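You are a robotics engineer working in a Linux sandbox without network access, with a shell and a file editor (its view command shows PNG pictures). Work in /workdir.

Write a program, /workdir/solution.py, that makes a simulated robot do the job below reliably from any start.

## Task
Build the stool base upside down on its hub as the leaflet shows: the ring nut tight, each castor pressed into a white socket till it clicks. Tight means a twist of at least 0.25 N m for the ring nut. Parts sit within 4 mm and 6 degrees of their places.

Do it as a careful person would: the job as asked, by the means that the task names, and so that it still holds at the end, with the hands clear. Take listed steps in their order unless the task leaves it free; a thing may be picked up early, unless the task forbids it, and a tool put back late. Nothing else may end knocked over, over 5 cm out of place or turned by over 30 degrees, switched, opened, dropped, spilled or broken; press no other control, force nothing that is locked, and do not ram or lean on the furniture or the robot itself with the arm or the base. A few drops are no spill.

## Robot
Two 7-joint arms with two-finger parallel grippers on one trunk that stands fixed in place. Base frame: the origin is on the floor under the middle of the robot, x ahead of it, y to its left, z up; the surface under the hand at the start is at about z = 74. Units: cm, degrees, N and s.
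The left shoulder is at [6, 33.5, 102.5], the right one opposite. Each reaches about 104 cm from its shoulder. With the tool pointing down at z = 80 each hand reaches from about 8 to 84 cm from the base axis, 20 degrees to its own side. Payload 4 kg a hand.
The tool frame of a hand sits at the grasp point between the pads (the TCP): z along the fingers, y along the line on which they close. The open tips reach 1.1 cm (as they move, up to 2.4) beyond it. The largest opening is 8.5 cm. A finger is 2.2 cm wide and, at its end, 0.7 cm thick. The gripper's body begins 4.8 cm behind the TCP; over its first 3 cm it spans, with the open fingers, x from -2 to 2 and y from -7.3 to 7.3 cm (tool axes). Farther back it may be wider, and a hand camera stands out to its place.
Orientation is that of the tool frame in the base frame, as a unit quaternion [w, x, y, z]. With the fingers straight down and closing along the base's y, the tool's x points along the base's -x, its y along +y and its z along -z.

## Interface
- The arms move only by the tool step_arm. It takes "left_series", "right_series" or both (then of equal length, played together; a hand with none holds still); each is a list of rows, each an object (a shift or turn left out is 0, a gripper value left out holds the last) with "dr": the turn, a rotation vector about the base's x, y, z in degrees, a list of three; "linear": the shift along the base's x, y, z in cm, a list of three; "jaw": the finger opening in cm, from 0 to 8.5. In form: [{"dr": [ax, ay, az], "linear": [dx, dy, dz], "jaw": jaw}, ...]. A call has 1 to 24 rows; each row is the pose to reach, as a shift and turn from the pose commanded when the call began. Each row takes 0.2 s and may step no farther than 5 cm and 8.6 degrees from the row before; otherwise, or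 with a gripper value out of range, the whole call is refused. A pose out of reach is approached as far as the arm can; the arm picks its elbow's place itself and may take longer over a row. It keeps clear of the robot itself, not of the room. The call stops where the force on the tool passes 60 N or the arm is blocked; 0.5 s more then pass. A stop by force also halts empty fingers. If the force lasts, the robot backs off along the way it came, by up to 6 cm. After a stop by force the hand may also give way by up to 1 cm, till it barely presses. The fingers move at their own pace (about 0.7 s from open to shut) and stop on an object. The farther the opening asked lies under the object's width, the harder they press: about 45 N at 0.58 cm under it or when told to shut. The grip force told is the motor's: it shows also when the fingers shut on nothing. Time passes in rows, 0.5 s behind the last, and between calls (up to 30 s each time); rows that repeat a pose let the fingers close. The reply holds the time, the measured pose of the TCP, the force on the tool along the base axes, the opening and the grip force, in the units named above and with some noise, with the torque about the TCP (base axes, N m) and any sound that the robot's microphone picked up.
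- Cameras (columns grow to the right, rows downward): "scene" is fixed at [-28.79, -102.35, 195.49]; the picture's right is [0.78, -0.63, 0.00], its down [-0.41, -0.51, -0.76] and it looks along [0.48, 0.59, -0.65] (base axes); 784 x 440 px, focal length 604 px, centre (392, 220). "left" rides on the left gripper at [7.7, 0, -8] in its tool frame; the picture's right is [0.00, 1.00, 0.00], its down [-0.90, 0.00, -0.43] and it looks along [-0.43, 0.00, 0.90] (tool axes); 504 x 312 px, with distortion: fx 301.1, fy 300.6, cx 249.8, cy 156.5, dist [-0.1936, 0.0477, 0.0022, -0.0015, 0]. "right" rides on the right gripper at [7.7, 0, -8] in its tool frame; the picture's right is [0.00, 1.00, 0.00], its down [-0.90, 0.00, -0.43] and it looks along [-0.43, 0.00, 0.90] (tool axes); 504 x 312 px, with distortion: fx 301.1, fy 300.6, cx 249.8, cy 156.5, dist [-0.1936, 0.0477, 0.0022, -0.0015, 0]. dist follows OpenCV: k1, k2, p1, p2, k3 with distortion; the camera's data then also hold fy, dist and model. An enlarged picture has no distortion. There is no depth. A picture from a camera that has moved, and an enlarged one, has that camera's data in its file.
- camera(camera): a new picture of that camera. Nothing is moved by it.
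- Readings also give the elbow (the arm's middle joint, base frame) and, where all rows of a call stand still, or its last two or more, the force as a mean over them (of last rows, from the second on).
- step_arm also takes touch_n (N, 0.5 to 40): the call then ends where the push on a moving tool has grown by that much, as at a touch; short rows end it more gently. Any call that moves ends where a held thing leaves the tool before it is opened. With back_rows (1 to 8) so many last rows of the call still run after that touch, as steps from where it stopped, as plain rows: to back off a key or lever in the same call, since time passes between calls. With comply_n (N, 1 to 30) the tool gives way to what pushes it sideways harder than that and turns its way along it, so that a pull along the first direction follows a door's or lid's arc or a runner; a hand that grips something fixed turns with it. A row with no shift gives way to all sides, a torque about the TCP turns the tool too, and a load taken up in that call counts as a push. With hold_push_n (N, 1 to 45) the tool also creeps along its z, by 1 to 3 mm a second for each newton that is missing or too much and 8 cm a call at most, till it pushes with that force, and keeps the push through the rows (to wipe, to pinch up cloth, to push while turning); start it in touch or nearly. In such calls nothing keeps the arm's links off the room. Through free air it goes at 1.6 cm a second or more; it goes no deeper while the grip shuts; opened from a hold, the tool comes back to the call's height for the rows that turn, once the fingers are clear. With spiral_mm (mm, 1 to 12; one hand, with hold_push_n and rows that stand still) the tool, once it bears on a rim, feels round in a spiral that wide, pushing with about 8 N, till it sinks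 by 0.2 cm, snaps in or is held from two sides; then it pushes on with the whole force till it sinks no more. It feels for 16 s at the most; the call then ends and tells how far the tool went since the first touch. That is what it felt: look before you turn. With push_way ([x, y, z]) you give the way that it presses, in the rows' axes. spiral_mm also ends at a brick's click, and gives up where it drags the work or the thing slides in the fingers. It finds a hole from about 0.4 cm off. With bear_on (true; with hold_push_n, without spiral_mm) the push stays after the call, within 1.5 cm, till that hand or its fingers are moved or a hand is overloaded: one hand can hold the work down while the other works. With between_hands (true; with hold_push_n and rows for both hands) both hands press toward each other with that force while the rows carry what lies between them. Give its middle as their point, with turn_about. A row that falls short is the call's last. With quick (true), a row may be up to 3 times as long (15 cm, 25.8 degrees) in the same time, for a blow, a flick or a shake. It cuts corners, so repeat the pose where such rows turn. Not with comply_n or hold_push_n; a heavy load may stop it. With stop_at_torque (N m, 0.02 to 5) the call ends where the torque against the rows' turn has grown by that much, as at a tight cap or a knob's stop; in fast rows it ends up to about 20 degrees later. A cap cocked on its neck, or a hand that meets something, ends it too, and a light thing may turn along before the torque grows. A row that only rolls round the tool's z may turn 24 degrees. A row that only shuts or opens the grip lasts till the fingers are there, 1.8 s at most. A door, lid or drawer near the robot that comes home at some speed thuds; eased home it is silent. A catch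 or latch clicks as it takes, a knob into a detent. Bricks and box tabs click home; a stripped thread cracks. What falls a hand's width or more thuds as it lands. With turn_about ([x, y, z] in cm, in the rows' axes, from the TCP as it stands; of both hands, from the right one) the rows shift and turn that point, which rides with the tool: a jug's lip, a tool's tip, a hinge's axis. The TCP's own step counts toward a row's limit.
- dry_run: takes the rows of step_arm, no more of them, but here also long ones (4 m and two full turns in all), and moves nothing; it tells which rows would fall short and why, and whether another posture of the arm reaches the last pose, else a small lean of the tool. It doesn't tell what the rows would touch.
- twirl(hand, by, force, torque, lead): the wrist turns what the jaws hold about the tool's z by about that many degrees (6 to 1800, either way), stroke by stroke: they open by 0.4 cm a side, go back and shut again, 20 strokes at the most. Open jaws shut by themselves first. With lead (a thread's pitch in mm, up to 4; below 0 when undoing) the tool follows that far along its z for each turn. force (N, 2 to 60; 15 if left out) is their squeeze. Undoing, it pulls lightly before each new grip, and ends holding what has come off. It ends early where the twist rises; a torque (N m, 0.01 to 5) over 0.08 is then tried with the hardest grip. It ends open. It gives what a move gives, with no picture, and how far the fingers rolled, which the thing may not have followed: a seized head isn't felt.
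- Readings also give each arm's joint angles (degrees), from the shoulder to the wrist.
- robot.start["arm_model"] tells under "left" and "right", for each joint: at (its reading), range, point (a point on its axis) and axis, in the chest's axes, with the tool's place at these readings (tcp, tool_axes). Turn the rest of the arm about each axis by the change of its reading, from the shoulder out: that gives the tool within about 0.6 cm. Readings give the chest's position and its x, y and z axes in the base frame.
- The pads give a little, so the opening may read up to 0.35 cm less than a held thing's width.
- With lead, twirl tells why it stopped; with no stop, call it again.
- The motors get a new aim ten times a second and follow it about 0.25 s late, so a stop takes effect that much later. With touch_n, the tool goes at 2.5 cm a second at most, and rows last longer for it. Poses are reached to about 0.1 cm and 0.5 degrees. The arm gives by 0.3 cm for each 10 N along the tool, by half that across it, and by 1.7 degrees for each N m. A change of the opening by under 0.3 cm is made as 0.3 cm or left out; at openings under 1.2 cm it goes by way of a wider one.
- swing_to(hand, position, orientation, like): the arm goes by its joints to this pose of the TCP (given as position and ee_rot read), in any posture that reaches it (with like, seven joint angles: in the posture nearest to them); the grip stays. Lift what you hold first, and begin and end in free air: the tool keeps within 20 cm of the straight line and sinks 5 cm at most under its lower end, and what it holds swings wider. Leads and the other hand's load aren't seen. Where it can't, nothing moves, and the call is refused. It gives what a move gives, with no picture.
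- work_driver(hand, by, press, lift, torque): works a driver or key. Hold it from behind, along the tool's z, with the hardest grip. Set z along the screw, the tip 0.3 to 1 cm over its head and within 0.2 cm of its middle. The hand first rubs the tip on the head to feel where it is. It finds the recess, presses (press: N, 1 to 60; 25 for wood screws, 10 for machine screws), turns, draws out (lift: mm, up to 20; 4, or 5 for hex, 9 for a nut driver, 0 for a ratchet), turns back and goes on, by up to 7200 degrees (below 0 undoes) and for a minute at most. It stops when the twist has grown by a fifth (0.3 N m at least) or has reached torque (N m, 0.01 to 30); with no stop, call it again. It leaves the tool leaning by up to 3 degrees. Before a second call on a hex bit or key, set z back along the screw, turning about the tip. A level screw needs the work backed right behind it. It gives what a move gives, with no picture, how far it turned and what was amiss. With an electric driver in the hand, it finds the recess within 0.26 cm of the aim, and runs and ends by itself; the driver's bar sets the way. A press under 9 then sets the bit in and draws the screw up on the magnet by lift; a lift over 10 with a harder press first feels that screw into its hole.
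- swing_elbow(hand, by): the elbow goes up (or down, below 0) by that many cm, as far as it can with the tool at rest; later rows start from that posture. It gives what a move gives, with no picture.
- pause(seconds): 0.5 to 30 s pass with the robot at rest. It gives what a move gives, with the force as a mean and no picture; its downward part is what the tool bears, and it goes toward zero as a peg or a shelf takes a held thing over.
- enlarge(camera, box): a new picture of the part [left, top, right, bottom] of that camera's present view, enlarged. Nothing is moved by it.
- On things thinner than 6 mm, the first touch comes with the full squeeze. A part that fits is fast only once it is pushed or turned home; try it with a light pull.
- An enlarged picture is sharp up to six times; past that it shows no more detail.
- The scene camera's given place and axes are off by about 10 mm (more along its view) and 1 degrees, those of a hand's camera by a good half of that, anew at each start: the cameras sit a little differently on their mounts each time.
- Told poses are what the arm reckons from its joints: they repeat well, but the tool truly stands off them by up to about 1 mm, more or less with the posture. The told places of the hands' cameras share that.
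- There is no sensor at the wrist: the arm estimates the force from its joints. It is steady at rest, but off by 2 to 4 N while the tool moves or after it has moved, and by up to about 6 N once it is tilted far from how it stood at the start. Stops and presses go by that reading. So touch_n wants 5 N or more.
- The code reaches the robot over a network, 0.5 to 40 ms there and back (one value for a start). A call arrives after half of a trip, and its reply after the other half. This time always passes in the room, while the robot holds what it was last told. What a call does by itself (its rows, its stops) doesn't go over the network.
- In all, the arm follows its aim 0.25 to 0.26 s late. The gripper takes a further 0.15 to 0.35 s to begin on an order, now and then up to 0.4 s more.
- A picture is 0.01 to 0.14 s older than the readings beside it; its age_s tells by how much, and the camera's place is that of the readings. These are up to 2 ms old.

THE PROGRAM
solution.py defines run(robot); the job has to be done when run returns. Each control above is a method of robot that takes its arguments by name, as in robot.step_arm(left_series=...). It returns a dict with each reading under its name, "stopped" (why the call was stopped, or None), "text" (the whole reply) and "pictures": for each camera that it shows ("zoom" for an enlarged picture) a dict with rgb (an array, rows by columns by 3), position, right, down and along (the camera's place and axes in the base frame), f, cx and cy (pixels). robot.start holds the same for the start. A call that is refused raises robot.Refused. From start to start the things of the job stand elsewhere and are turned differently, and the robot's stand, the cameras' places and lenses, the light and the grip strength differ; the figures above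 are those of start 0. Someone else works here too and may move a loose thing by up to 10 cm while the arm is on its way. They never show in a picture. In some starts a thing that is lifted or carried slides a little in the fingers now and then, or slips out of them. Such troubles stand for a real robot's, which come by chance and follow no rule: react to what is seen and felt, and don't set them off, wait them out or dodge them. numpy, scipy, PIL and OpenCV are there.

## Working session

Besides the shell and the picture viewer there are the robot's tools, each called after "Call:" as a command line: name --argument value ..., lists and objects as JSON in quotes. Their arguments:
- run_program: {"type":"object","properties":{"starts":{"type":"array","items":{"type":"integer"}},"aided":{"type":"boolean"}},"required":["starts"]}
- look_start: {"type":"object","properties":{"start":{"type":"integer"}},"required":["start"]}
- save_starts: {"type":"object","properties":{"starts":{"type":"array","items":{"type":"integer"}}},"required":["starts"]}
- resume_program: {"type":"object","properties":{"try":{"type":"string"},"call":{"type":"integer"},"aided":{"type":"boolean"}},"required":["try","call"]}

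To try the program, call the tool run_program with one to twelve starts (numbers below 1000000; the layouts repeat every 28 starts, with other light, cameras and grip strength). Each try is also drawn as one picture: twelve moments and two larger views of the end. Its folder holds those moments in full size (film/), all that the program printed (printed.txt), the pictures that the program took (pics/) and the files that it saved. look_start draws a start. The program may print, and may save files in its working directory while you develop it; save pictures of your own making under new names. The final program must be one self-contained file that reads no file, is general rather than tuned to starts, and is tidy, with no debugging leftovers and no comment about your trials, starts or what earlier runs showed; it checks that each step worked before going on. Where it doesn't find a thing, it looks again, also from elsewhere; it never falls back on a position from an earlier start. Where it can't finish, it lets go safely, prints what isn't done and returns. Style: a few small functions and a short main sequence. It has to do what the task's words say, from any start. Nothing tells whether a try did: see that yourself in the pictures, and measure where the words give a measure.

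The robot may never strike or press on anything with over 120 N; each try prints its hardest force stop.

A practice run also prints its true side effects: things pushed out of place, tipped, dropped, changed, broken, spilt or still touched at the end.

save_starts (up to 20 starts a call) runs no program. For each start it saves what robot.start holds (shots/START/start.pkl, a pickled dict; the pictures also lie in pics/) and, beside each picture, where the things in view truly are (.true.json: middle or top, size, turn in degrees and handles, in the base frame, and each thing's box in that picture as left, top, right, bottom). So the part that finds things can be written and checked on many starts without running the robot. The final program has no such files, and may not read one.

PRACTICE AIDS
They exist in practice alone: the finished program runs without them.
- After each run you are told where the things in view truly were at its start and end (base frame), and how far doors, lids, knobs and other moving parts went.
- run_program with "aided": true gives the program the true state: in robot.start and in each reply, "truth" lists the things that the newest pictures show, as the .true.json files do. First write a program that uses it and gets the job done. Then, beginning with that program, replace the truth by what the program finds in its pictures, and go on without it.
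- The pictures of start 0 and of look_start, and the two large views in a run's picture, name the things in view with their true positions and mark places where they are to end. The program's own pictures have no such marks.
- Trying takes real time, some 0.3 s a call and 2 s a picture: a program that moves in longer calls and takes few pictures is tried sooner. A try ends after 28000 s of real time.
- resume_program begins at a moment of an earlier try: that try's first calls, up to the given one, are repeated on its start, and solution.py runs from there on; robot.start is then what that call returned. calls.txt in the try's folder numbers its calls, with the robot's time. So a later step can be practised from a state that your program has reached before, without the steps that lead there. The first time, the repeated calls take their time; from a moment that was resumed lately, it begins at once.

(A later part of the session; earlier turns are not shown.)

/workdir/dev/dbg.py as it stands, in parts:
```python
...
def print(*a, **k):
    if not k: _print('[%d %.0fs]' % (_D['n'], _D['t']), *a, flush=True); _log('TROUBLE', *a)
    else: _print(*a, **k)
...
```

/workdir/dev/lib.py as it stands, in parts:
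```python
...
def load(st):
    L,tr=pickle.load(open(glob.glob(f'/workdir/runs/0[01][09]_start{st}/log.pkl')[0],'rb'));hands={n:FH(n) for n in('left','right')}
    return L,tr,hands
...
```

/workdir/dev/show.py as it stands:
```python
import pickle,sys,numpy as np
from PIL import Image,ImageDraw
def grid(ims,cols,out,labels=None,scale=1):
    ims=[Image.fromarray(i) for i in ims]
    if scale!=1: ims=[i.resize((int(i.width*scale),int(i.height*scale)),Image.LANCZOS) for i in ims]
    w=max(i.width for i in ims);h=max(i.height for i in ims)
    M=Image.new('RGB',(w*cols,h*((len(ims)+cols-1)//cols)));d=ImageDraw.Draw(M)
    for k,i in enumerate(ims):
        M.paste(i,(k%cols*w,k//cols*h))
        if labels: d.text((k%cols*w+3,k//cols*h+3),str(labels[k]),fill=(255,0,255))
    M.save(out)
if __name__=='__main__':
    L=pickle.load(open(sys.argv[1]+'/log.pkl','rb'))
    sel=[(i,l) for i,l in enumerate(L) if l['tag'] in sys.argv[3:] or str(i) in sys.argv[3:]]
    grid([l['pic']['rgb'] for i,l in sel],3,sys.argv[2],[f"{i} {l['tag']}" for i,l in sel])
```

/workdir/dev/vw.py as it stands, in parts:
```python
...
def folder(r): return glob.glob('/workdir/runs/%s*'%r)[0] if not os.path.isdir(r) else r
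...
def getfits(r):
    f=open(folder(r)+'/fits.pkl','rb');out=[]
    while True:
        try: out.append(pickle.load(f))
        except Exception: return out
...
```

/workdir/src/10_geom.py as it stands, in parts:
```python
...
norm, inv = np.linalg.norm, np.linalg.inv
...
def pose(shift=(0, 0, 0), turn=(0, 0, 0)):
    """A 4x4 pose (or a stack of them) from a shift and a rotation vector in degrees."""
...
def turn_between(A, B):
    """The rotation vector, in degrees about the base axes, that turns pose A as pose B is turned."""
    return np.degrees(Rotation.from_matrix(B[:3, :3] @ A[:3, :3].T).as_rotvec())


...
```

View /workdir/v/a.png

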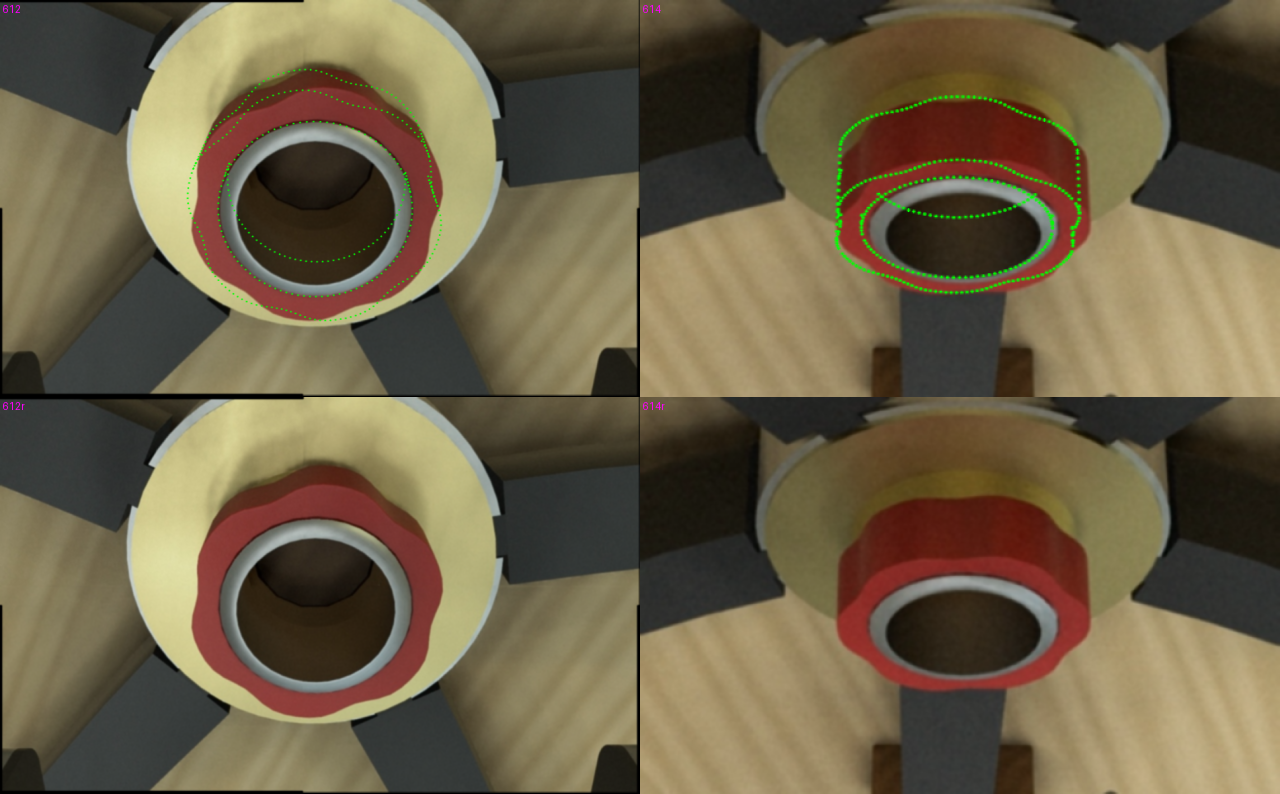

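```bash
cd /workdir; grep -h "lined up\|inspect\|register\|TROUBLE" runs/021_start2/log.txt | awk '{n=substr($1,2)+0} n>=560' | grep -v "fit register" | grep "socket\|leg\|TROUBLE" | sed -e 's/  */ /g' | cut -c1-150 | awk 'NR<75'
```

```text
[570 814s 1332] track inspect socket [570] sup 0.74 moved [-0.05 -0.25 -0.12] [-0.2 -0.1 -0. ]
[585 831s 1356] track register leg [583, 585] sup 0.60 moved [ 0.08 -0.46 -0.23] [ 0. 0.1 -0.1]
[593 836s 1367] track register leg [591, 593] sup 0.60 moved [-0.02 0.01 -0.08] [-0. 0. -0.1]
[594 838s 1370] lined up socket [86.41 1.86 82.17] r[-0.3 0.2 31.5]
[605 846s 1384] track inspect socket [603, 605] sup 0.71 moved [0.02 0.04 0.07] [-0.2 -0. 0. ]
[613 859s 1400] track inspect socket [613] sup 0.74 moved [-0.17 -0.16 -0.12] [-0.1 -0.2 -1.9]
[628 876s 1427] track register leg [626, 628] sup 0.79 moved [ 0.22 -0.33 -0.08] [ 0.1 -0. -0. ]
[638 882s 1439] track register leg [636, 638] sup 0.70 moved [-0.01 0.01 0.01] [ 0. 0. -0.1]
[638 882s 1440] lined up socket [73.59 20.08 82.28] r[ 0.4 -0.5 -1.9]
[649 892s 1453] track inspect socket [647, 649] sup 0.86 moved [ 0.01 -0.03 -0. ] [-0.2 0.1 -0.1]
[657 905s 1470] track inspect socket [657] sup 0.74 moved [-0.22 0.03 -0.08] [-0.1 0.1 -1.8]
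[672 925s 1501] track register leg [670, 672] sup 0.54 moved [-0.41 -0.07 0.02] [ 0. 0. -0.]
[680 930s 1511] track register leg [678, 680] sup 0.52 moved [-0.03 -0.02 0.02] [-0. -0. 0.]
[680 930s 1511] lined up socket [ 72.98 -15.93 82.41] r[ 0. 0.1 167.9]
[691 940s 1525] track inspect socket [689, 691] sup 0.69 moved [ 0.01 -0.15 -0.04] [-0.2 -0.1 -0. ]
[699 958s 1546] track inspect socket [699] sup 0.79 moved [-0.01 -0.16 -0.02] [ 0.1 0.3 -1.9]
[714 981s 1584] track register leg [712, 714] sup 0.59 moved [-0.15 0.46 0.22] [0. 0.1 0. ]
[722 986s 1594] track register leg [720, 722] sup 0.61 moved [0. 0.11 0.06] [-0. 0. -0.]
[722 986s 1594] lined up socket [51.89 -8.52 82.6 ] r[ 0.5 -0.5 -143.4]
[733 995s 1610] track inspect socket [731, 733] sup 0.66 moved [-0.08 -0.13 -0.07] [ 0.2 -0.4 0.6]
[741 1006s 1624] track inspect socket [741] sup 0.77 moved [-0. 0.1 -0.02] [ 0.7 0.4 -0.2]
[756 1026s 1652] track register leg [754, 756] sup 0.81 moved [0.38 0.15 0.27] [-0. -0. -0.1]
[764 1030s 1662] track register leg [762, 764] sup 0.88 moved [0. 0.04 0.05] [-0. -0. -0.]
[764 1030s 1663] lined up socket [52.26 13.59 82.49] r[ -0.5 0.5 160.4]
[775 1040s 1680] track inspect socket [773, 775] sup 0.82 moved [ 0.04 -0.01 -0.05] [ 0.1 -0.1 0.3]
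[807 1091s 1752] track register socket [805, 807] sup 0.80 moved [ 0.18 0.02 -0.02] [-0. -0. -0.]
[815 1096s 1765] track register socket [813, 815] sup 0.75 moved [0.01 0.01 0.01] [-0. 0. 0.]
[827 1110s 1826] TROUBLE no click
[892 1214s 1971] track register socket [887, 892] sup 0.56 moved [-0. 0.03 0.03] [-0. -0. -0.]
[903 1220s 1983] track register socket [898, 903] sup 0.64 moved [ 0.04 -0.02 -0. ] [ 0. 0. -0.]
[916 1235s 2026] TROUBLE no click
[974 1334s 2147] track register socket [972, 974] sup 0.83 moved [ 0.12 -0.03 -0.03] [0. 0. 0.]
[982 1340s 2159] track register socket [980, 982] sup 0.78 moved [-0.01 0.02 -0.03] [0. 0. 0.]
[1000 1358s 2247] TROUBLE no click
[1025 1398s 2324] TROUBLE fit_castor: the right arm's swing was stopped: stopped (right hand): the held thing left the tool; the commanded pose is now
[1117 1562s 2541] track register socket [1115, 1117] sup 0.61 moved [-0.06 -0.04 -0.12] [-0.1 -0. 0. ]
[1125 1568s 2557] track register socket [1123, 1125] sup 0.74 moved [-0.05 -0.05 0.02] [-0. 0. -0.]
[1144 1588s 2643] TROUBLE no click
[1187 1643s 2754] track register socket [1185, 1187] sup 0.75 moved [ 0.21 -0.01 0.01] [ 0. -0. -0.]
[1187 1643s 2762] TROUBLE fit_castor: the castor's stem can't be made out
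[1213 1703s 2842] TROUBLE fit_castor: the left arm's swing was stopped: stopped (left hand): the held thing left the tool; the commanded pose is now t
[1296 1872s 3072] TROUBLE fit_castor: the right hand was stopped: stopped in row 5 (right hand): the held thing left the tool; the commanded pose is n
[1341 1946s 3163] track register socket [1339, 1341] sup 0.75 moved [ 0.01 -0.18 -0.1 ] [-0. 0. -0.1]
[1349 1951s 3175] track register socket [1347, 1349] sup 0.78 moved [-0.01 -0. -0.02] [-0. 0. -0.]
[1367 1970s 3260] TROUBLE no click
[1378 1978s 3281] TROUBLE fit_castor: the castor doesn't sit in its place
[1404 2008s 3328] track register socket [1402, 1404] sup 0.76 moved [-0.43 0.14 0.12] [-0. -0. 0.]
[1412 2014s 3342] track register socket [1410, 1412] sup 0.78 moved [-0.01 -0.02 0.01] [-0. 0. -0.]
[1430 2033s 3420] TROUBLE no click
[1441 2041s 3437] TROUBLE fit_castor: the castor doesn't sit in its place
[1477 2107s 3518] track register socket [1475, 1477] sup 0.73 moved [-0.17 -1.16 0.08] [ 0. 0. -0.]
[1487 2122s 3544] track register socket [1485, 1487] sup 0.55 moved [-0.37 1.09 0.05] [0. 0. 0.]
[1487 2122s 3546] TROUBLE fit_castor: the castor's stem can't be made out
[1546 2236s 3677] track register socket [1544, 1546] sup 0.60 moved [0.3 0.23 0.22] [ 0. -0. -0.]
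[1554 2242s 3690] track register socket [1552, 1554] sup 0.74 moved [ 0.1 -0.37 0.17] [-0. 0. -0.]
[1562 2248s 3704] track register socket [1560, 1562] sup 0.75 moved [-0. -0.02 0.01] [-0. 0. -0.]
[1570 2253s 3719] track register socket [1568, 1570] sup 0.77 moved [-0.01 -0.01 -0.01] [-0. -0. -0.1]
[1588 2271s 3813] TROUBLE no click
```

View /workdir/runs/021_start2/film.png

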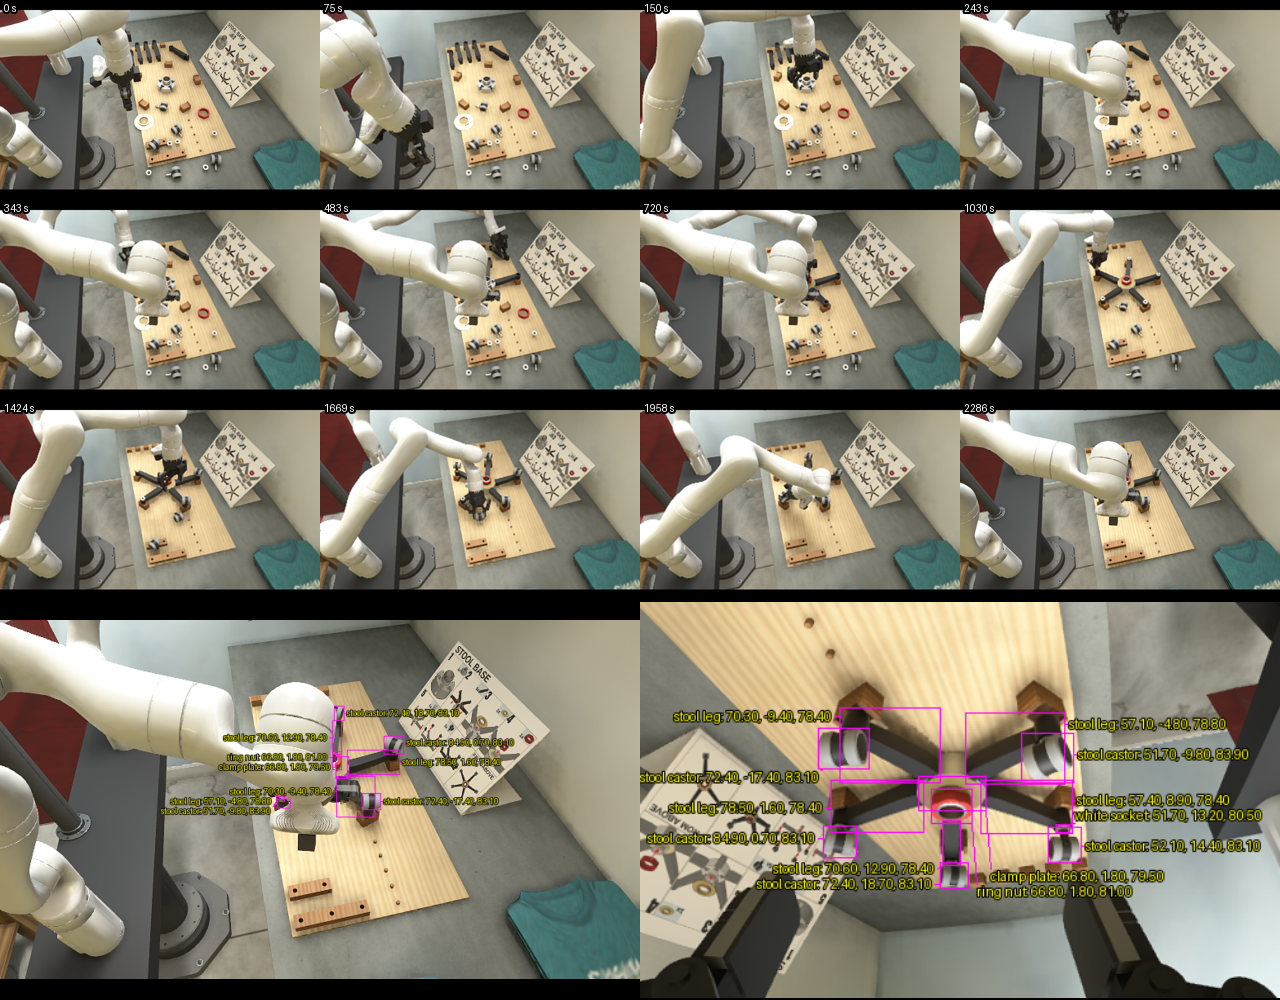

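```bash
cd /workdir; head -30 runs/021_start3/printed.txt | cut -c1-200; grep -h "lined up\|inspect\|register\|TROUBLE\|lower\|in_fing" runs/021_start3/log.txt | awk '{n=substr($1,2)+0} n>=670 && n<800' | grep -v "fit register" | sed -e 's/  */ /g' | cut -c1-150 | awk 'NR<35'
```

```text
[106 195s 332] survey [67.49  2.01 79.  ] r[0.  0.  0.2] [1, 1, 5, 5, 5]
[154 270s] fit_leg: the leg doesn't sit in its place
[205 315s] fit_leg: the leg doesn't sit in its place
[257 362s] fit_leg: the leg doesn't sit in its place
[395 505s 781] lower leg l 2.92 [-1.5  3.5 -1.2]
[418 523s 818] lower leg l 2.90 [-1.2  2.6  0.8]
[644 836s] screw_nut: the ring nut isn't tight
[751 1002s 1649] lower socket l 1.23 [-0.8  3.2 -2.2]
[790 1031s] fit_socket: the socket doesn't sit in its place
[814 1105s 1856] aside socket [52.49  1.96 76.89]
[835 1181s 2046] aside socket [58.43 22.98 76.89]
[855 1246s 2257] aside socket [58.43 22.98 76.89]
[875 1306s 2460] aside socket [58.43 22.98 76.89]
[895 1364s 2645] aside socket [58.43 22.98 76.89]
[915 1429s 2842] aside socket [58.43 22.98 76.89]
[935 1489s 3016] aside socket [58.43 22.98 76.89]
[955 1546s 3178] aside socket [58.43 22.98 76.89]
[955 1546s] fit_socket: no socket could be picked up
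[978 1608s 3329] aside socket [58.43 22.98 76.89]
[998 1667s 3484] aside socket [58.43 22.98 76.89]
[1018 1723s 3640] aside socket [58.43 22.98 76.89]
[1038 1781s 3796] aside socket [58.43 22.98 76.89]
[1058 1840s 3958] aside socket [58.43 22.98 76.89]
[1078 1897s 4111] aside socket [58.43 22.98 76.89]
[1098 1954s 4259] aside socket [58.43 22.98 76.89]
[1118 2019s 4409] aside socket [58.43 22.98 76.89]
[1118 2019s] fit_socket: no socket could be picked up
[1141 2090s 4568] aside socket [58.43 22.98 76.89]
[1161 2156s 4727] aside socket [58.43 22.98 76.89]
[1181 2219s 4887] aside socket [58.43 22.98 76.89]
[677 911s 1506] track inspect socket [677] sup 0.88 moved [0.09 0.08 0.02] [ 0.2 0.5 -0. ]
[694 930s 1533] track register leg [692, 694] sup 0.77 moved [-0.14 -0.31 -0.01] [ 0. 0. -0.1]
[694 930s 1533] track in_fingers socket [692, 694] sup 0.83 moved [-0.03 0.07 -0.1 ] [ 0.3 0.2 -0. ]
[702 934s 1543] track register leg [700, 702] sup 0.80 moved [-0.04 -0.02 0.02] [ 0. 0. -0.]
[702 934s 1543] track in_fingers socket [700, 702] sup 0.83 moved [-0. -0.03 -0.05] [0.2 0.1 0. ]
[703 936s 1545] lined up socket [86.45 1.76 82.13] r[-0.5 0.8 75. ]
[704 939s 1550] lower socket l -0.15 [-0.4 2.4 2.5]
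[714 945s 1561] track inspect socket [712, 714] sup 0.85 moved [0.04 0.02 0.03] [-0.2 -0.2 -0.2]
[722 963s 1583] track inspect socket [722] sup 0.89 moved [ 0.1 -0.02 0.09] [ 0.3 0.3 -2.3]
[742 994s 1629] track register leg [740, 742] sup 0.41 moved [ 0.54 -0.05 0.01] [ 0. 0.1 -0. ]
[742 994s 1629] track in_fingers socket [740, 742] sup 0.67 moved [0.02 0.02 0.04] [ 0.5 -0. 0. ]
[750 999s 1641] track register leg [748, 750] sup 0.38 moved [-0. 0.04 0.02] [ 0. -0. -0.]
[750 999s 1641] track in_fingers socket [748, 750] sup 0.67 moved [-0.02 -0.04 -0.02] [0.1 0.1 0. ]
[750 999s 1641] lined up socket [73.86 20.16 82.04] r[ -0.6 1.8 132.8]
[762 1010s 1665] track register leg [760, 762] sup 0.44 moved [-0.04 -0.03 0.01] [ 0.1 0. -0. ]
[762 1010s 1665] track in_fingers socket [760, 762] sup 0.65 moved [-0.03 0.04 0.03] [ 0.7 -0.4 0.3]
[770 1015s 1676] track register leg [768, 770] sup 0.47 moved [-0.2 -0.27 0.09] [ 0. 0. -0.1]
[770 1015s 1676] track in_fingers socket [768, 770] sup 0.69 moved [-0.02 0.03 0.05] [0.4 0.8 0.4]
[778 1019s 1686] track register leg [776, 778] sup 0.55 moved [-0.04 -0.04 0.03] [ 0. -0. 0.]
[778 1019s 1686] track in_fingers socket [776, 778] sup 0.70 moved [-0.06 -0.04 -0.21] [-0.6 -0.5 -0.5]
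[779 1022s 1688] lined up socket [73.6 19.82 82.17] r[ -0.4 1.7 132.8]
[780 1024s 1694] lower socket l -0.19 [0.4 4.8 1. ]
[790 1031s 1708] track inspect socket [788, 790] sup 0.69 moved [ 0.29 0.28 -0.05] [ 0.7 -0.8 -1. ]
[790 1031s 1708] TROUBLE fit_socket: the socket doesn't sit in its place
```

```bash
cd /workdir; head -20 runs/021_start4/printed.txt | cut -c1-200; echo; head -24 runs/021_start5/printed.txt | cut -c1-200; grep -h "spot" runs/021_start[145]/log.txt | head -30 | sed -e 's/array//g; s/  */ /g' | cut -c1-260
```

```text
[106 198s 321] survey [67.48 -3.05 79.04] r[ 0.   0.  -0.1] [1, 1, 5, 5, 5]
[204 330s] fit_leg: the leg doesn't sit in its place
[375 535s 782] aside socket [52.48 -3.02 76.93]
[396 577s 831] aside socket [58.53 17.97 76.93]
[416 609s 872] aside socket [58.53 17.97 76.93]
[433 630s] fit_leg: the left hand was stopped: stopped in row 5 (left hand): the held thing left the tool; the commanded pose is now the measured one
[456 668s 936] look_for socket [58.52 18.01 79.18]
[475 705s 976] aside socket [58.53 17.97 76.93]
[495 735s 1011] aside socket [58.53 17.97 76.93]
[515 762s 1044] aside socket [58.53 17.97 76.93]
[535 789s 1076] aside socket [58.53 17.97 76.93]
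[556 817s 1109] aside socket [58.53 17.97 76.93]
[576 851s 1151] aside socket [58.53 17.97 76.93]
[596 885s 1191] aside socket [58.53 17.97 76.93]
[616 919s 1230] aside socket [58.53 17.97 76.93]
[616 919s] fit_leg: no leg could be picked up
[640 950s 1270] aside socket [58.53 17.97 76.93]
[660 974s 1305] aside socket [58.53 17.97 76.93]
[680 1001s 1343] aside socket [58.53 17.97 76.93]
[700 1030s 1381] aside socket [58.53 17.97 76.93]

[104 195s 320] survey [67.53 -2.9  79.1 ] r[0. 0. 0.] [1, 1, 5, 5, 5]
[289 420s 636] lower leg l 3.22 [0.  0.6 0.6]
[313 439s 673] lower leg l 3.15 [ 0.7  0.1 -0.1]
[380 521s] fit_leg: the leg doesn't sit in its place
[541 768s] screw_nut: the ring nut isn't tight
[767 1036s 1702] aside castor [55.33 -2.91 75.96]
[788 1075s 1759] aside castor [ 56.95 -24.48  75.96]
[809 1123s 1824] aside castor [ 66.98 -28.5   75.96]
[824 1146s] fit_socket: the right hand was stopped: stopped in row 5 (right hand): the held thing left the tool; the commanded pose is now the measured one
[847 1179s 1895] look_for castor [ 54.63 -52.12  98.16]
[865 1216s 1934] aside castor [ 66.98 -28.5   75.96]
[880 1234s] fit_socket: the right hand was stopped: stopped in row 1 (right hand): the held thing left the tool; the commanded pose is now the measured one
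[904 1266s 1994] look_for castor [ 64.55 -29.76  85.86]
[911 1280s 2008] aside castor [58.52 15.29 75.96]
[930 1316s 2044] aside castor [58.52 15.29 75.96]
[950 1358s 2090] aside castor [ 55.35 -26.91  75.96]
[959 1372s 2106] aside castor [ 63.06 -24.31  76.87]
[967 1389s 2124] aside castor [ 62.11 -26.9   78.74]
[986 1423s 2168] aside castor [ 61.56 -26.9   76.87]
[1007 1451s 2205] aside castor [ 61.56 -26.9   76.87]
[1027 1477s 2243] aside castor [ 61.56 -26.9   76.87]
[1027 1477s] fit_socket: no socket could be picked up
[1050 1508s 2286] aside castor [ 61.56 -26.9   76.87]
[1070 1536s 2329] aside castor [ 61.56 -26.9   76.87]
[106 174s 204] spot plate 11s [(([ 53.07, -14.43, 75.57]), 0)]
[106 174s 205] spot ring nut 1s [(([ 77.04, -21.69, 75.83]), 0)]
[106 174s 216] spot leg 11s [(([84.47, 25.8 , 76.83]), 11), (([62.38, 44.72, 77.79]), 0), (([78.08, 46.96, 76.85]), 11), (([50.16, 44.73, 77.78]), 0), (([56.26, 44.73, 77.8 ]), 0)]
[106 174s 309] spot castor 93s [(([62.65, -4.14, 76.93]), 100), (([ 64.59, -38.07, 76. ]), 97), (([ 68.69, -23.74, 76.86]), 96), (([ 61.45, -25.99, 76.88]), 135)]
[106 174s 323] spot socket 15s [(([ 76.55, -32.26, 76.18]), 0), (([ 78.64, -13.53, 76.21]), 0), (([ 77.75, -37.3 , 75.3 ]), 0), (([ 82.97, -13.32, 76.29]), 0), (([ 71.52, -15.41, 76.29]), 0)]
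[1051 1476s 2558] spot plate 0s []
[1051 1476s 2558] spot ring nut 0s []
[1051 1476s 2558] spot leg 0s []
[1051 1476s 2581] spot castor 23s [(([62.32, -2.93, 76.99]), 172)]
[1051 1476s 2581] spot socket 0s []
[1180 1665s 2936] spot plate 0s []
[1180 1665s 2936] spot ring nut 0s []
[1180 1665s 2936] spot leg 0s []
[1180 1665s 2943] spot castor 7s [(([67.29, 11.84, 80.49]), 89)]
[1180 1665s 2943] spot socket 0s []
[106 198s 238] spot plate 41s [(([ 54.57, -27.9 , 75.62]), 0)]
[106 198s 240] spot ring nut 2s [(([ 66.71, -30.15, 75.94]), 0)]
[106 198s 277] spot leg 37s [(([63.43, 24.13, 76.95]), 14), (([74.5 , 29.7 , 78.06]), 0), (([84.45, 21.11, 76.85]), 14), (([56.26, 29.8 , 78.01]), 1), (([47.66, 30.57, 77.62]), 3)]
[106 198s 318] spot castor 41s [(([ 58.95, -38.31, 79.79]), 1), (([ 65.56, -52.17, 76.13]), 103), (([ 47.32, -50.75, 76.08]), 95), (([ 45.64, -39.13, 76.1 ]), 99), (([ 52.25, -52.5 , 76.07]), 155)]
[106 198s 321] spot socket 3s [(([ 76.4 , -25.75, 76.31]), 0), (([ 77.74, -44.6 , 76.26]), 0), (([ 84.09, -27.63, 76.3 ]), 0), (([ 78.06, -33.44, 76.3 ]), 0), (([ 82.89, -46.25, 76.26]), 0)]
[456 668s 933] spot plate 0s [(([ 54.57, -27.9 , 75.62]), 0)]
[456 668s 933] spot ring nut 0s [(([ 66.71, -30.15, 75.94]), 0)]
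[456 668s 933] spot leg 0s [(([84.45, 21.11, 76.85]), 14)]
[456 668s 933] spot castor 0s [(([ 58.95, -38.31, 79.79]), 1), (([ 65.56, -52.17, 76.13]), 103), (([ 47.32, -50.75, 76.08]), 95), (([ 45.64, -39.13, 76.1 ]), 99), (([ 52.25, -52.5 , 76.07]), 155)]
[456 668s 936] spot socket 3s [(([ 77.74, -44.6 , 76.26]), 0), (([ 84.09, -27.63, 76.3 ]), 0), (([ 78.06, -33.44, 76.3 ]), 0), (([ 82.89, -46.25, 76.26]), 0), (([58.35, 18.25, 76.42]), 0)]
[104 195s 228] spot plate 26s [(([ 51.47, -25.95, 75.54]), 0)]
[104 195s 230] spot ring nut 2s [(([ 65.46, -29.86, 75.92]), 0)]
[104 195s 255] spot leg 24s [(([62.46, 29.92, 77.94]), 0), (([73.99, 26.36, 77. ]), 11), (([82.35, 6.76, 76.91]), 10), (([56.35, 29.9 , 77.94]), 0), (([49.43, 20.62, 76.97]), 11)]
[104 195s 301] spot castor 46s [(([ 63.94, -14.92, 77.03]), 103), (([ 54.47, -52.09, 76.1 ]), 130), (([ 61.91, -52.2 , 76.11]), 96), (([ 69.91, -42.37, 76.98]), 97), (([ 61.21, -36.43, 76.96]), 98)]
[104 195s 320] spot socket 19s [(([ 73.17, -28.34, 76.27]), 0), (([ 77.81, -34.46, 76.33]), 0), (([ 83.75, -40.03, 76.25]), 0), (([ 82.63, -52.99, 75.38]), 0), (([ 75.49, -50.45, 75.08]), 77)]
```

```bash
cd /workdir; for s in 0 1 2 3 4 5 6 7; do echo == $s; grep -h "lower leg\|inspect leg \[[0-9]*, " runs/021_start$s/log.txt | sed -e 's/  */ /g; s/track inspect leg//' | cut -d' ' -f1,4- | cut -c1-110 | awk '/lower/{l=$5; next} {print l, $0}'; done
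```

```text
== 0
-0.05 [154  [149, 154] sup 0.90 moved [ 0.13 -0.04 -0.07] [-0.3 -0.1 -0. ]
-0.05 [190  [178, 184, 190] sup 0.86 moved [-0.03 -0. -0.02] [ 0.2 1. -0.1]
-0.05 [226  [214, 220, 226] sup 0.87 moved [-0. -0.01 -0.01] [-0. 0. 0.]
-0.03 [274  [269, 274] sup 0.83 moved [ 0.03 0.09 -0.11] [-0.4 -0.2 -0.3]
0.00 [323  [318, 323] sup 0.78 moved [ 0.08 0.01 -0.02] [-0.5 -0.5 -0.5]
-0.00 [429  [424, 429] sup 0.88 moved [ 0.07 0.07 -0.07] [-0.2 0.1 0.4]
-0.05 [499  [494, 499] sup 0.81 moved [ 0.08 0.04 -0.04] [0.1 0.1 0.2]
== 1
-0.00 [153  [148, 153] sup 0.77 moved [ 0.12 -0.07 0.04] [-0.4 -0.1 -0.7]
-0.05 [201  [196, 201] sup 0.80 moved [ 0.11 0.02 -0.02] [-0.4 -0.2 0.4]
-0.01 [251  [246, 251] sup 0.73 moved [ 0.05 -0. -0.07] [ 0.6 0.1 -0.2]
-0.01 [300  [295, 300] sup 0.71 moved [-0.01 -0.01 0.02] [-0.4 0.2 0.2]
-0.04 [371  [366, 371] sup 0.80 moved [0.06 0.05 0.04] [-0.1 0.1 0.3]
== 2
-0.07 [153  [148, 153] sup 0.86 moved [-0.06 0.16 -0.21] [-0.4 -0.2 -0.1]
-0.04 [201  [196, 201] sup 0.89 moved [-0.07 0.06 -0.1 ] [-0.3 -0.6 -0.2]
-0.02 [249  [244, 249] sup 0.53 moved [ 0.21 0.12 -0.17] [ 0.2 -0.5 -0.1]
0.03 [299  [294, 299] sup 0.75 moved [-0.24 -0.15 0.09] [-0.7 0.3 0.5]
-0.04 [352  [347, 352] sup 0.70 moved [-0.15 -0.08 0.04] [-0.4 0. 0.3]
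-0.03 [423  [418, 423] sup 0.85 moved [-0.08 0.05 -0.1 ] [-0.1 -0. -0.1]
== 3
-0.14 [154  [149, 154] sup 0.86 moved [-0.02 0.09 -0.41] [-0.5 0. 0. ]
-0.27 [205  [200, 205] sup 0.76 moved [ 0.01 0.03 -0.39] [-0.4 0. -0. ]
-0.12 [257  [252, 257] sup 0.76 moved [-0.06 0.11 -0.4 ] [-0.5 -0. -0.2]
-0.13 [309  [304, 309] sup 0.74 moved [-0.03 0.1 -0.39] [-0.4 -0.2 -0.1]
-0.13 [359  [354, 359] sup 0.88 moved [-0.06 0.01 -0.26] [-0.3 -0.4 -0.1]
-0.35 [433  [428, 433] sup 0.54 moved [ 0.06 -0.05 -0.23] [-1.5 0.1 0.6]
-0.14 [481  [476, 481] sup 0.72 moved [ 0.08 -0. -0.27] [-0.8 0.2 -0.1]
-0.01 [532  [527, 532] sup 0.60 moved [-0.01 -0.02 -0.08] [-0.5 0.4 0.2]
== 4
-0.13 [154  [149, 154] sup 0.81 moved [ 0.09 -0.05 -0.27] [-0.4 0.1 -0.1]
-0.09 [204  [199, 204] sup 0.60 moved [-0.04 -0.07 -0.27] [-2.5 -1.1 0.3]
-0.03 [256  [251, 256] sup 0.90 moved [ 0.02 -0.14 -0.17] [ 0.3 0.2 -0. ]
-0.10 [305  [300, 305] sup 0.59 moved [ 0.04 0.01 -0.11] [-1.8 0.4 -0.4]
-0.08 [353  [348, 353] sup 0.82 moved [ 0.11 0.05 -0.29] [-0.3 0.2 -0.2]
== 5
-0.04 [151  [146, 151] sup 0.85 moved [ 0.04 0.1 -0.24] [-0.3 0.1 -0.2]
0.03 [201  [196, 201] sup 0.86 moved [ 0.19 0.01 -0.12] [-0.3 -0.3 0.3]
-0.05 [251  [246, 251] sup 0.79 moved [-0. -0.05 -0.16] [-0.2 0.2 -0.3]
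-0.16 [329  [324, 329] sup 0.70 moved [ 0.11 0.01 -0.11] [-1. 0.4 -0.1]
-0.05 [380  [375, 380] sup 0.59 moved [ 0.06 -0.02 -0.22] [-0.6 -0.7 -0.3]
-0.02 [432  [427, 432] sup 0.61 moved [-0.05 0.05 -0.13] [ 0.2 -0.1 -0. ]
== 6
-0.03 [153  [148, 153] sup 0.92 moved [ 0.01 0.05 -0.22] [-0.4 -0.1 0.2]
-0.02 [201  [196, 201] sup 0.86 moved [ 0. 0.03 -0.2 ] [-0.2 -0.4 0.2]
-0.06 [252  [247, 252] sup 0.67 moved [ 0.04 0.02 -0.04] [-0.7 0.6 0. ]
-0.03 [303  [298, 303] sup 0.85 moved [-0.05 -0.08 -0.05] [-0.4 0. -0.1]
0.03 [373  [368, 373] sup 0.89 moved [ 0.05 0.01 -0.07] [0. 0.1 0.6]
== 7
-0.04 [153  [148, 153] sup 0.83 moved [-0.01 0.05 -0.05] [-0.2 0.1 0.2]
-0.02 [201  [196, 201] sup 0.75 moved [-0.01 -0.07 0.08] [-0.2 -0. 0.1]
-0.02 [249  [244, 249] sup 0.49 moved [ 0.01 -0.01 -0.03] [0.1 0.3 0.7]
-0.05 [303  [298, 303] sup 0.45 moved [-0.01 -0.06 0.06] [-0.5 0.2 0.3]
-0.04 [354  [349, 354] sup 0.59 moved [ 0.07 -0.05 -0.03] [-0.3 0.1 -0.2]
-0.04 [405  [400, 405] sup 0.73 moved [ 0.07 -0.02 -0.12] [-0.3 0.1 -0.1]
-0.00 [475  [470, 475] sup 0.80 moved [-0.13 -0.07 0.04] [-0.4 0.3 0.3]
```

```bash
cd /workdir/dev; cat > t_reg.py <<'E'
from vw import *
for s in range(8):
    r='021_start%d'%s;F=getfits(r)
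    S=pickle.load(open(sorted(glob.glob(folder(r)+'/state*.pkl'))[0],'rb'))
    print('==',s,'mounts',[(m[:3,3].round(2),turn_between(pose(),m).round(2)) for m in S['mounts']])
    out={}
    for f in F:
        if f['who']=='register' and f['name']=='hub':
            n,cam=f['views'][0];far=norm(cam[:3,3]-f['T'][:3,3])>45
            out.setdefault((far,cam[1,3]>f['T'][1,3] if far else 0),[]).append(np.r_[(f['T']-f['T0'])[:3,3],f['sup']])
    for k,v in out.items(): print('  ',k,len(v),np.mean(v,0).round(2),np.std(v,0).round(2))
E
python3 t_reg.py 2>&1 | sed 's/array//g; s/np.True_/T/g; s/np.False_/F/g'
```

```text
== 0 mounts [(([-0.12, -0.6 , -0.67]), ([ 0.04, -0.32, -0.06])), (([-0.52, -0.17, -0.13]), ([-0.1 ,  0.61,  0.07]))]
   (F, 0) 14 [ 0.01  0.01 -0.    0.79] [0.01 0.06 0.01 0.1 ]
   (T, F) 10 [ 0.03 -0.06  0.04  0.85] [0.01 0.02 0.01 0.03]
   (T, T) 4 [-0.05  0.09 -0.    0.8 ] [0.01 0.03 0.02 0.11]
== 1 mounts [(([-0.16,  0.22, -0.01]), ([ 0.28, -0.39,  0.48])), (([0.51, 0.49, 0.26]), ([ 0.17,  0.47, -0.66]))]
   (F, 0) 14 [-0.   -0.02  0.02  0.78] [0.06 0.05 0.03 0.12]
   (T, F) 10 [0.01 0.02 0.04 0.83] [0.01 0.02 0.02 0.02]
   (T, T) 4 [-0.02  0.02  0.05  0.82] [0.   0.01 0.01 0.1 ]
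== 2 mounts [(([-0.08, -0.51, -1.3 ]), ([-0.16,  0.03,  0.08])), (([ 0.8 ,  0.19, -0.12]), ([ 0.34, -0.03, -0.14]))]
   (F, 0) 16 [ 0.   -0.    0.01  0.8 ] [0.05 0.05 0.03 0.06]
   (T, F) 12 [-0.15 -0.02  0.01  0.84] [0.01 0.02 0.02 0.02]
   (T, T) 4 [0.01 0.06 0.05 0.76] [0.01 0.01 0.01 0.13]
== 3 mounts [(([ 0.08, -0.57,  0.57]), ([ 0.06, -0.43,  0.45])), (([0.4 , 0.41, 0.17]), ([-0.1 ,  0.41, -0.23]))]
   (F, 0) 22 [ 0.01  0.01 -0.    0.77] [0.04 0.04 0.02 0.25]
   (T, F) 16 [-0.1  -0.08 -0.05  0.4 ] [0.03 0.01 0.01 0.1 ]
   (T, T) 6 [0.07 0.04 0.04 0.73] [0.07 0.05 0.03 0.17]
== 4 mounts [(([ 0.3 ,  0.19, -0.52]), ([-0.02, -0.8 , -0.03])), (([0.41, 0.25, 1.06]), ([-0.03,  0.88, -0.15]))]
   (F, 0) 10 [-0.02  0.02 -0.03  0.81] [0.02 0.07 0.01 0.07]
   (T, F) 8 [ 0.04 -0.13 -0.04  0.52] [0.01 0.02 0.02 0.12]
   (T, T) 2 [-0.08  0.03  0.02  0.81] [0.   0.01 0.01 0.01]
== 5 mounts [(([ 0.02, -0.08,  0.56]), ([ 0.34, -0.2 , -0.3 ])), (([-0.07,  0.79, -0.18]), ([ 0.07, -0.26, -0.19]))]
   (F, 0) 18 [0.01 0.02 0.   0.67] [0.05 0.04 0.03 0.22]
   (T, F) 12 [-0.07 -0.1  -0.05  0.84] [0.03 0.02 0.02 0.03]
   (T, T) 6 [ 0.03  0.12 -0.03  0.8 ] [0.01 0.05 0.01 0.09]
== 6 mounts [(([-0.65,  0.15,  0.15]), ([ 0.28, -0.17,  0.05])), (([ 0.09,  0.27, -0.18]), ([-0.17, -0.24,  0.21]))]
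   (F, 0) 14 [-0.02  0.01 -0.01  0.83] [0.05 0.05 0.02 0.03]
   (T, F) 10 [-0.08 -0.09 -0.01  0.84] [0.01 0.02 0.01 0.03]
   (T, T) 4 [0.06 0.06 0.03 0.72] [0.01 0.07 0.01 0.17]
== 7 mounts [(([-0.17,  0.36,  0.32]), ([0.21, 0.05, 0.29])), (([-0.73, -0.28,  1.09]), ([-0.59, -0.38, -0.16]))]
   (F, 0) 18 [0.03 0.   0.   0.82] [0.07 0.04 0.02 0.03]
   (T, F) 14 [-0.1  -0.01  0.06  0.84] [0.01 0.03 0.02 0.02]
   (T, T) 4 [-0.01  0.09  0.01  0.82] [0.   0.02 0.01 0.09]
```

```bash
cd /workdir/dev; cat lib.py | head -60; ls ../runs/021_start3/view* | head -24 | xargs -n1 basename | tr '\n' ' '; cat t_sw.py | head -30
```

```text
import sys,pickle,time,glob,os
os.environ['OMP_NUM_THREADS']=os.environ['OPENBLAS_NUM_THREADS']='1'
for f in sorted(glob.glob('/workdir/src/*.py')): exec(compile(open(f).read(),f,'exec'))
from show import grid
cv2.setNumThreads(1)
np.set_printoptions(precision=2,suppress=True,linewidth=170)
class FH:
    def __init__(s,n): s.name=n;s.mount=np.eye(4);s.white=np.ones(3,np.float32)*255*200;s.gap=8.5
def mkview(l,hands):
    h=hands[l['hand']];p=l['pics'][0];C=pose(p['position'],Rotation.from_matrix(np.transpose([p[k] for k in('right','down','along')])).as_rotvec(degrees=True));h.pose=l['T'] if 'exact' in l else C@inv(LENS);h.gap=l['gap']
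    v=View(h,[{**p,'rgb':cv2.imdecode(p['rgb'],1)} for p in l['pics']]);v.tag=l['tag'];return v
def load(st):
    L,tr=pickle.load(open(glob.glob(f'/workdir/runs/0[01][09]_start{st}/log.pkl')[0],'rb'));hands={n:FH(n) for n in('left','right')}
    return L,tr,hands
def draw(v,items,crop=None,scale=1,others=()):
    im=np.clip(v.image**2/255,0,255).astype(np.uint8)
    if scale!=1: im=cv2.resize(im,None,fx=scale,fy=scale,interpolation=cv2.INTER_CUBIC)
    for sh,T,*c in items:
        e=visible_edges(sh,T,v,others)
        for q in v.pixels(put(inv(v.camera)@T,e[:,:3])): cv2.circle(im,tuple(np.round(((q+.5)*scale-.5)*16).astype(int)),11,c[0] if c else (0,255,0),-1,cv2.LINE_AA,4)
    if crop is not None:
        p,r=crop;c=put(inv(v.camera),p);q=(v.pixels(c)+.5)*scale;R=int(r*v.f/c[2]*scale);im=cv2.getRectSubPix(im,(2*R,2*R),tuple(map(float,q)))
    return im
def box_places(lo,hi,step): return np.stack(np.meshgrid(*[np.arange(a,b+1e-6,step) for a,b in zip(lo,hi)]),-1).reshape(-1,3)
NAMES={'stool leg':'leg','white socket':'socket','clamp plate':'plate','stool castor':'castor'}
def world(st):
    cal=pickle.load(open('/workdir/dev/cal.pkl','rb'));L,tr,hands=load(st)
    for n in hands: hands[n].mount=cal[st][1][n]
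    return cal[st][0],[mkview(l,hands) for l in L if l['tag']=='survey'],tr,hands,L
view0007.pkl view0014.pkl view0022.pkl view0030.pkl view0039.pkl view0047.pkl view0055.pkl view0063.pkl view0069.pkl view0075.pkl view0081.pkl view0088.pkl view0094.pkl view0100.pkl view0106.pkl view0113.pkl view0126.pkl view0131.pkl view0137.pkl view0139.pkl view0149.pkl view0154.pkl view0165.pkl view0178.pkl from lib import *
def mkbench(run,n):
    st=int(glob.glob('/workdir/runs/%s*'%run)[0].split('start')[1])
    class R: start=pickle.load(open(f'/workdir/shots/{st}/start.pkl','rb'))
    b=Bench(R);S=pickle.load(open(glob.glob('/workdir/runs/%s*'%run)[0]+'/state%04d.pkl'%n,'rb'));b.set_hub(S['hub'])
    for d in S['parts']:
        p=Part(next(k for k in KINDS if k.name==d['kind']),d['pose']);vars(p).update({k:v for k,v in d.items() if k!='kind'});b.parts.append(p)
    for h,m,post,held in zip(b.hands,S['mounts'],S['posts'],S['held']): h.mount,h.post,h.held=m,post,None if held is None else b.parts[held]
    return b
if __name__=='__main__':
    b=mkbench('016',441)
    s=b.loose(SOCKET)[0];print(s.middle)
    leg=min([l for l in b.fitted(LEG) if l.middle[1]<-5],key=lambda l:-l.middle[0])
    p=b.plan(s,s.pose,leg.pose@pose(BOSS+1.2*Z)@YAWS);h=p.hand
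    A=raised(s.pose@p.grip.pose,HOVER);B=raised(p.goal@p.grip.pose,1.7)
    qa,qb=h.posture(A[None],HOVER)[0][0],h.posture(B[None],2.9)[0][0];print(qa,qb)
    st=h.robot.start;path=frame(st["chest position"],st["chest axes"])@forward(st['arm_model'][h.name],np.linspace(qa,qb,12));print(path[:,:3,3])
```

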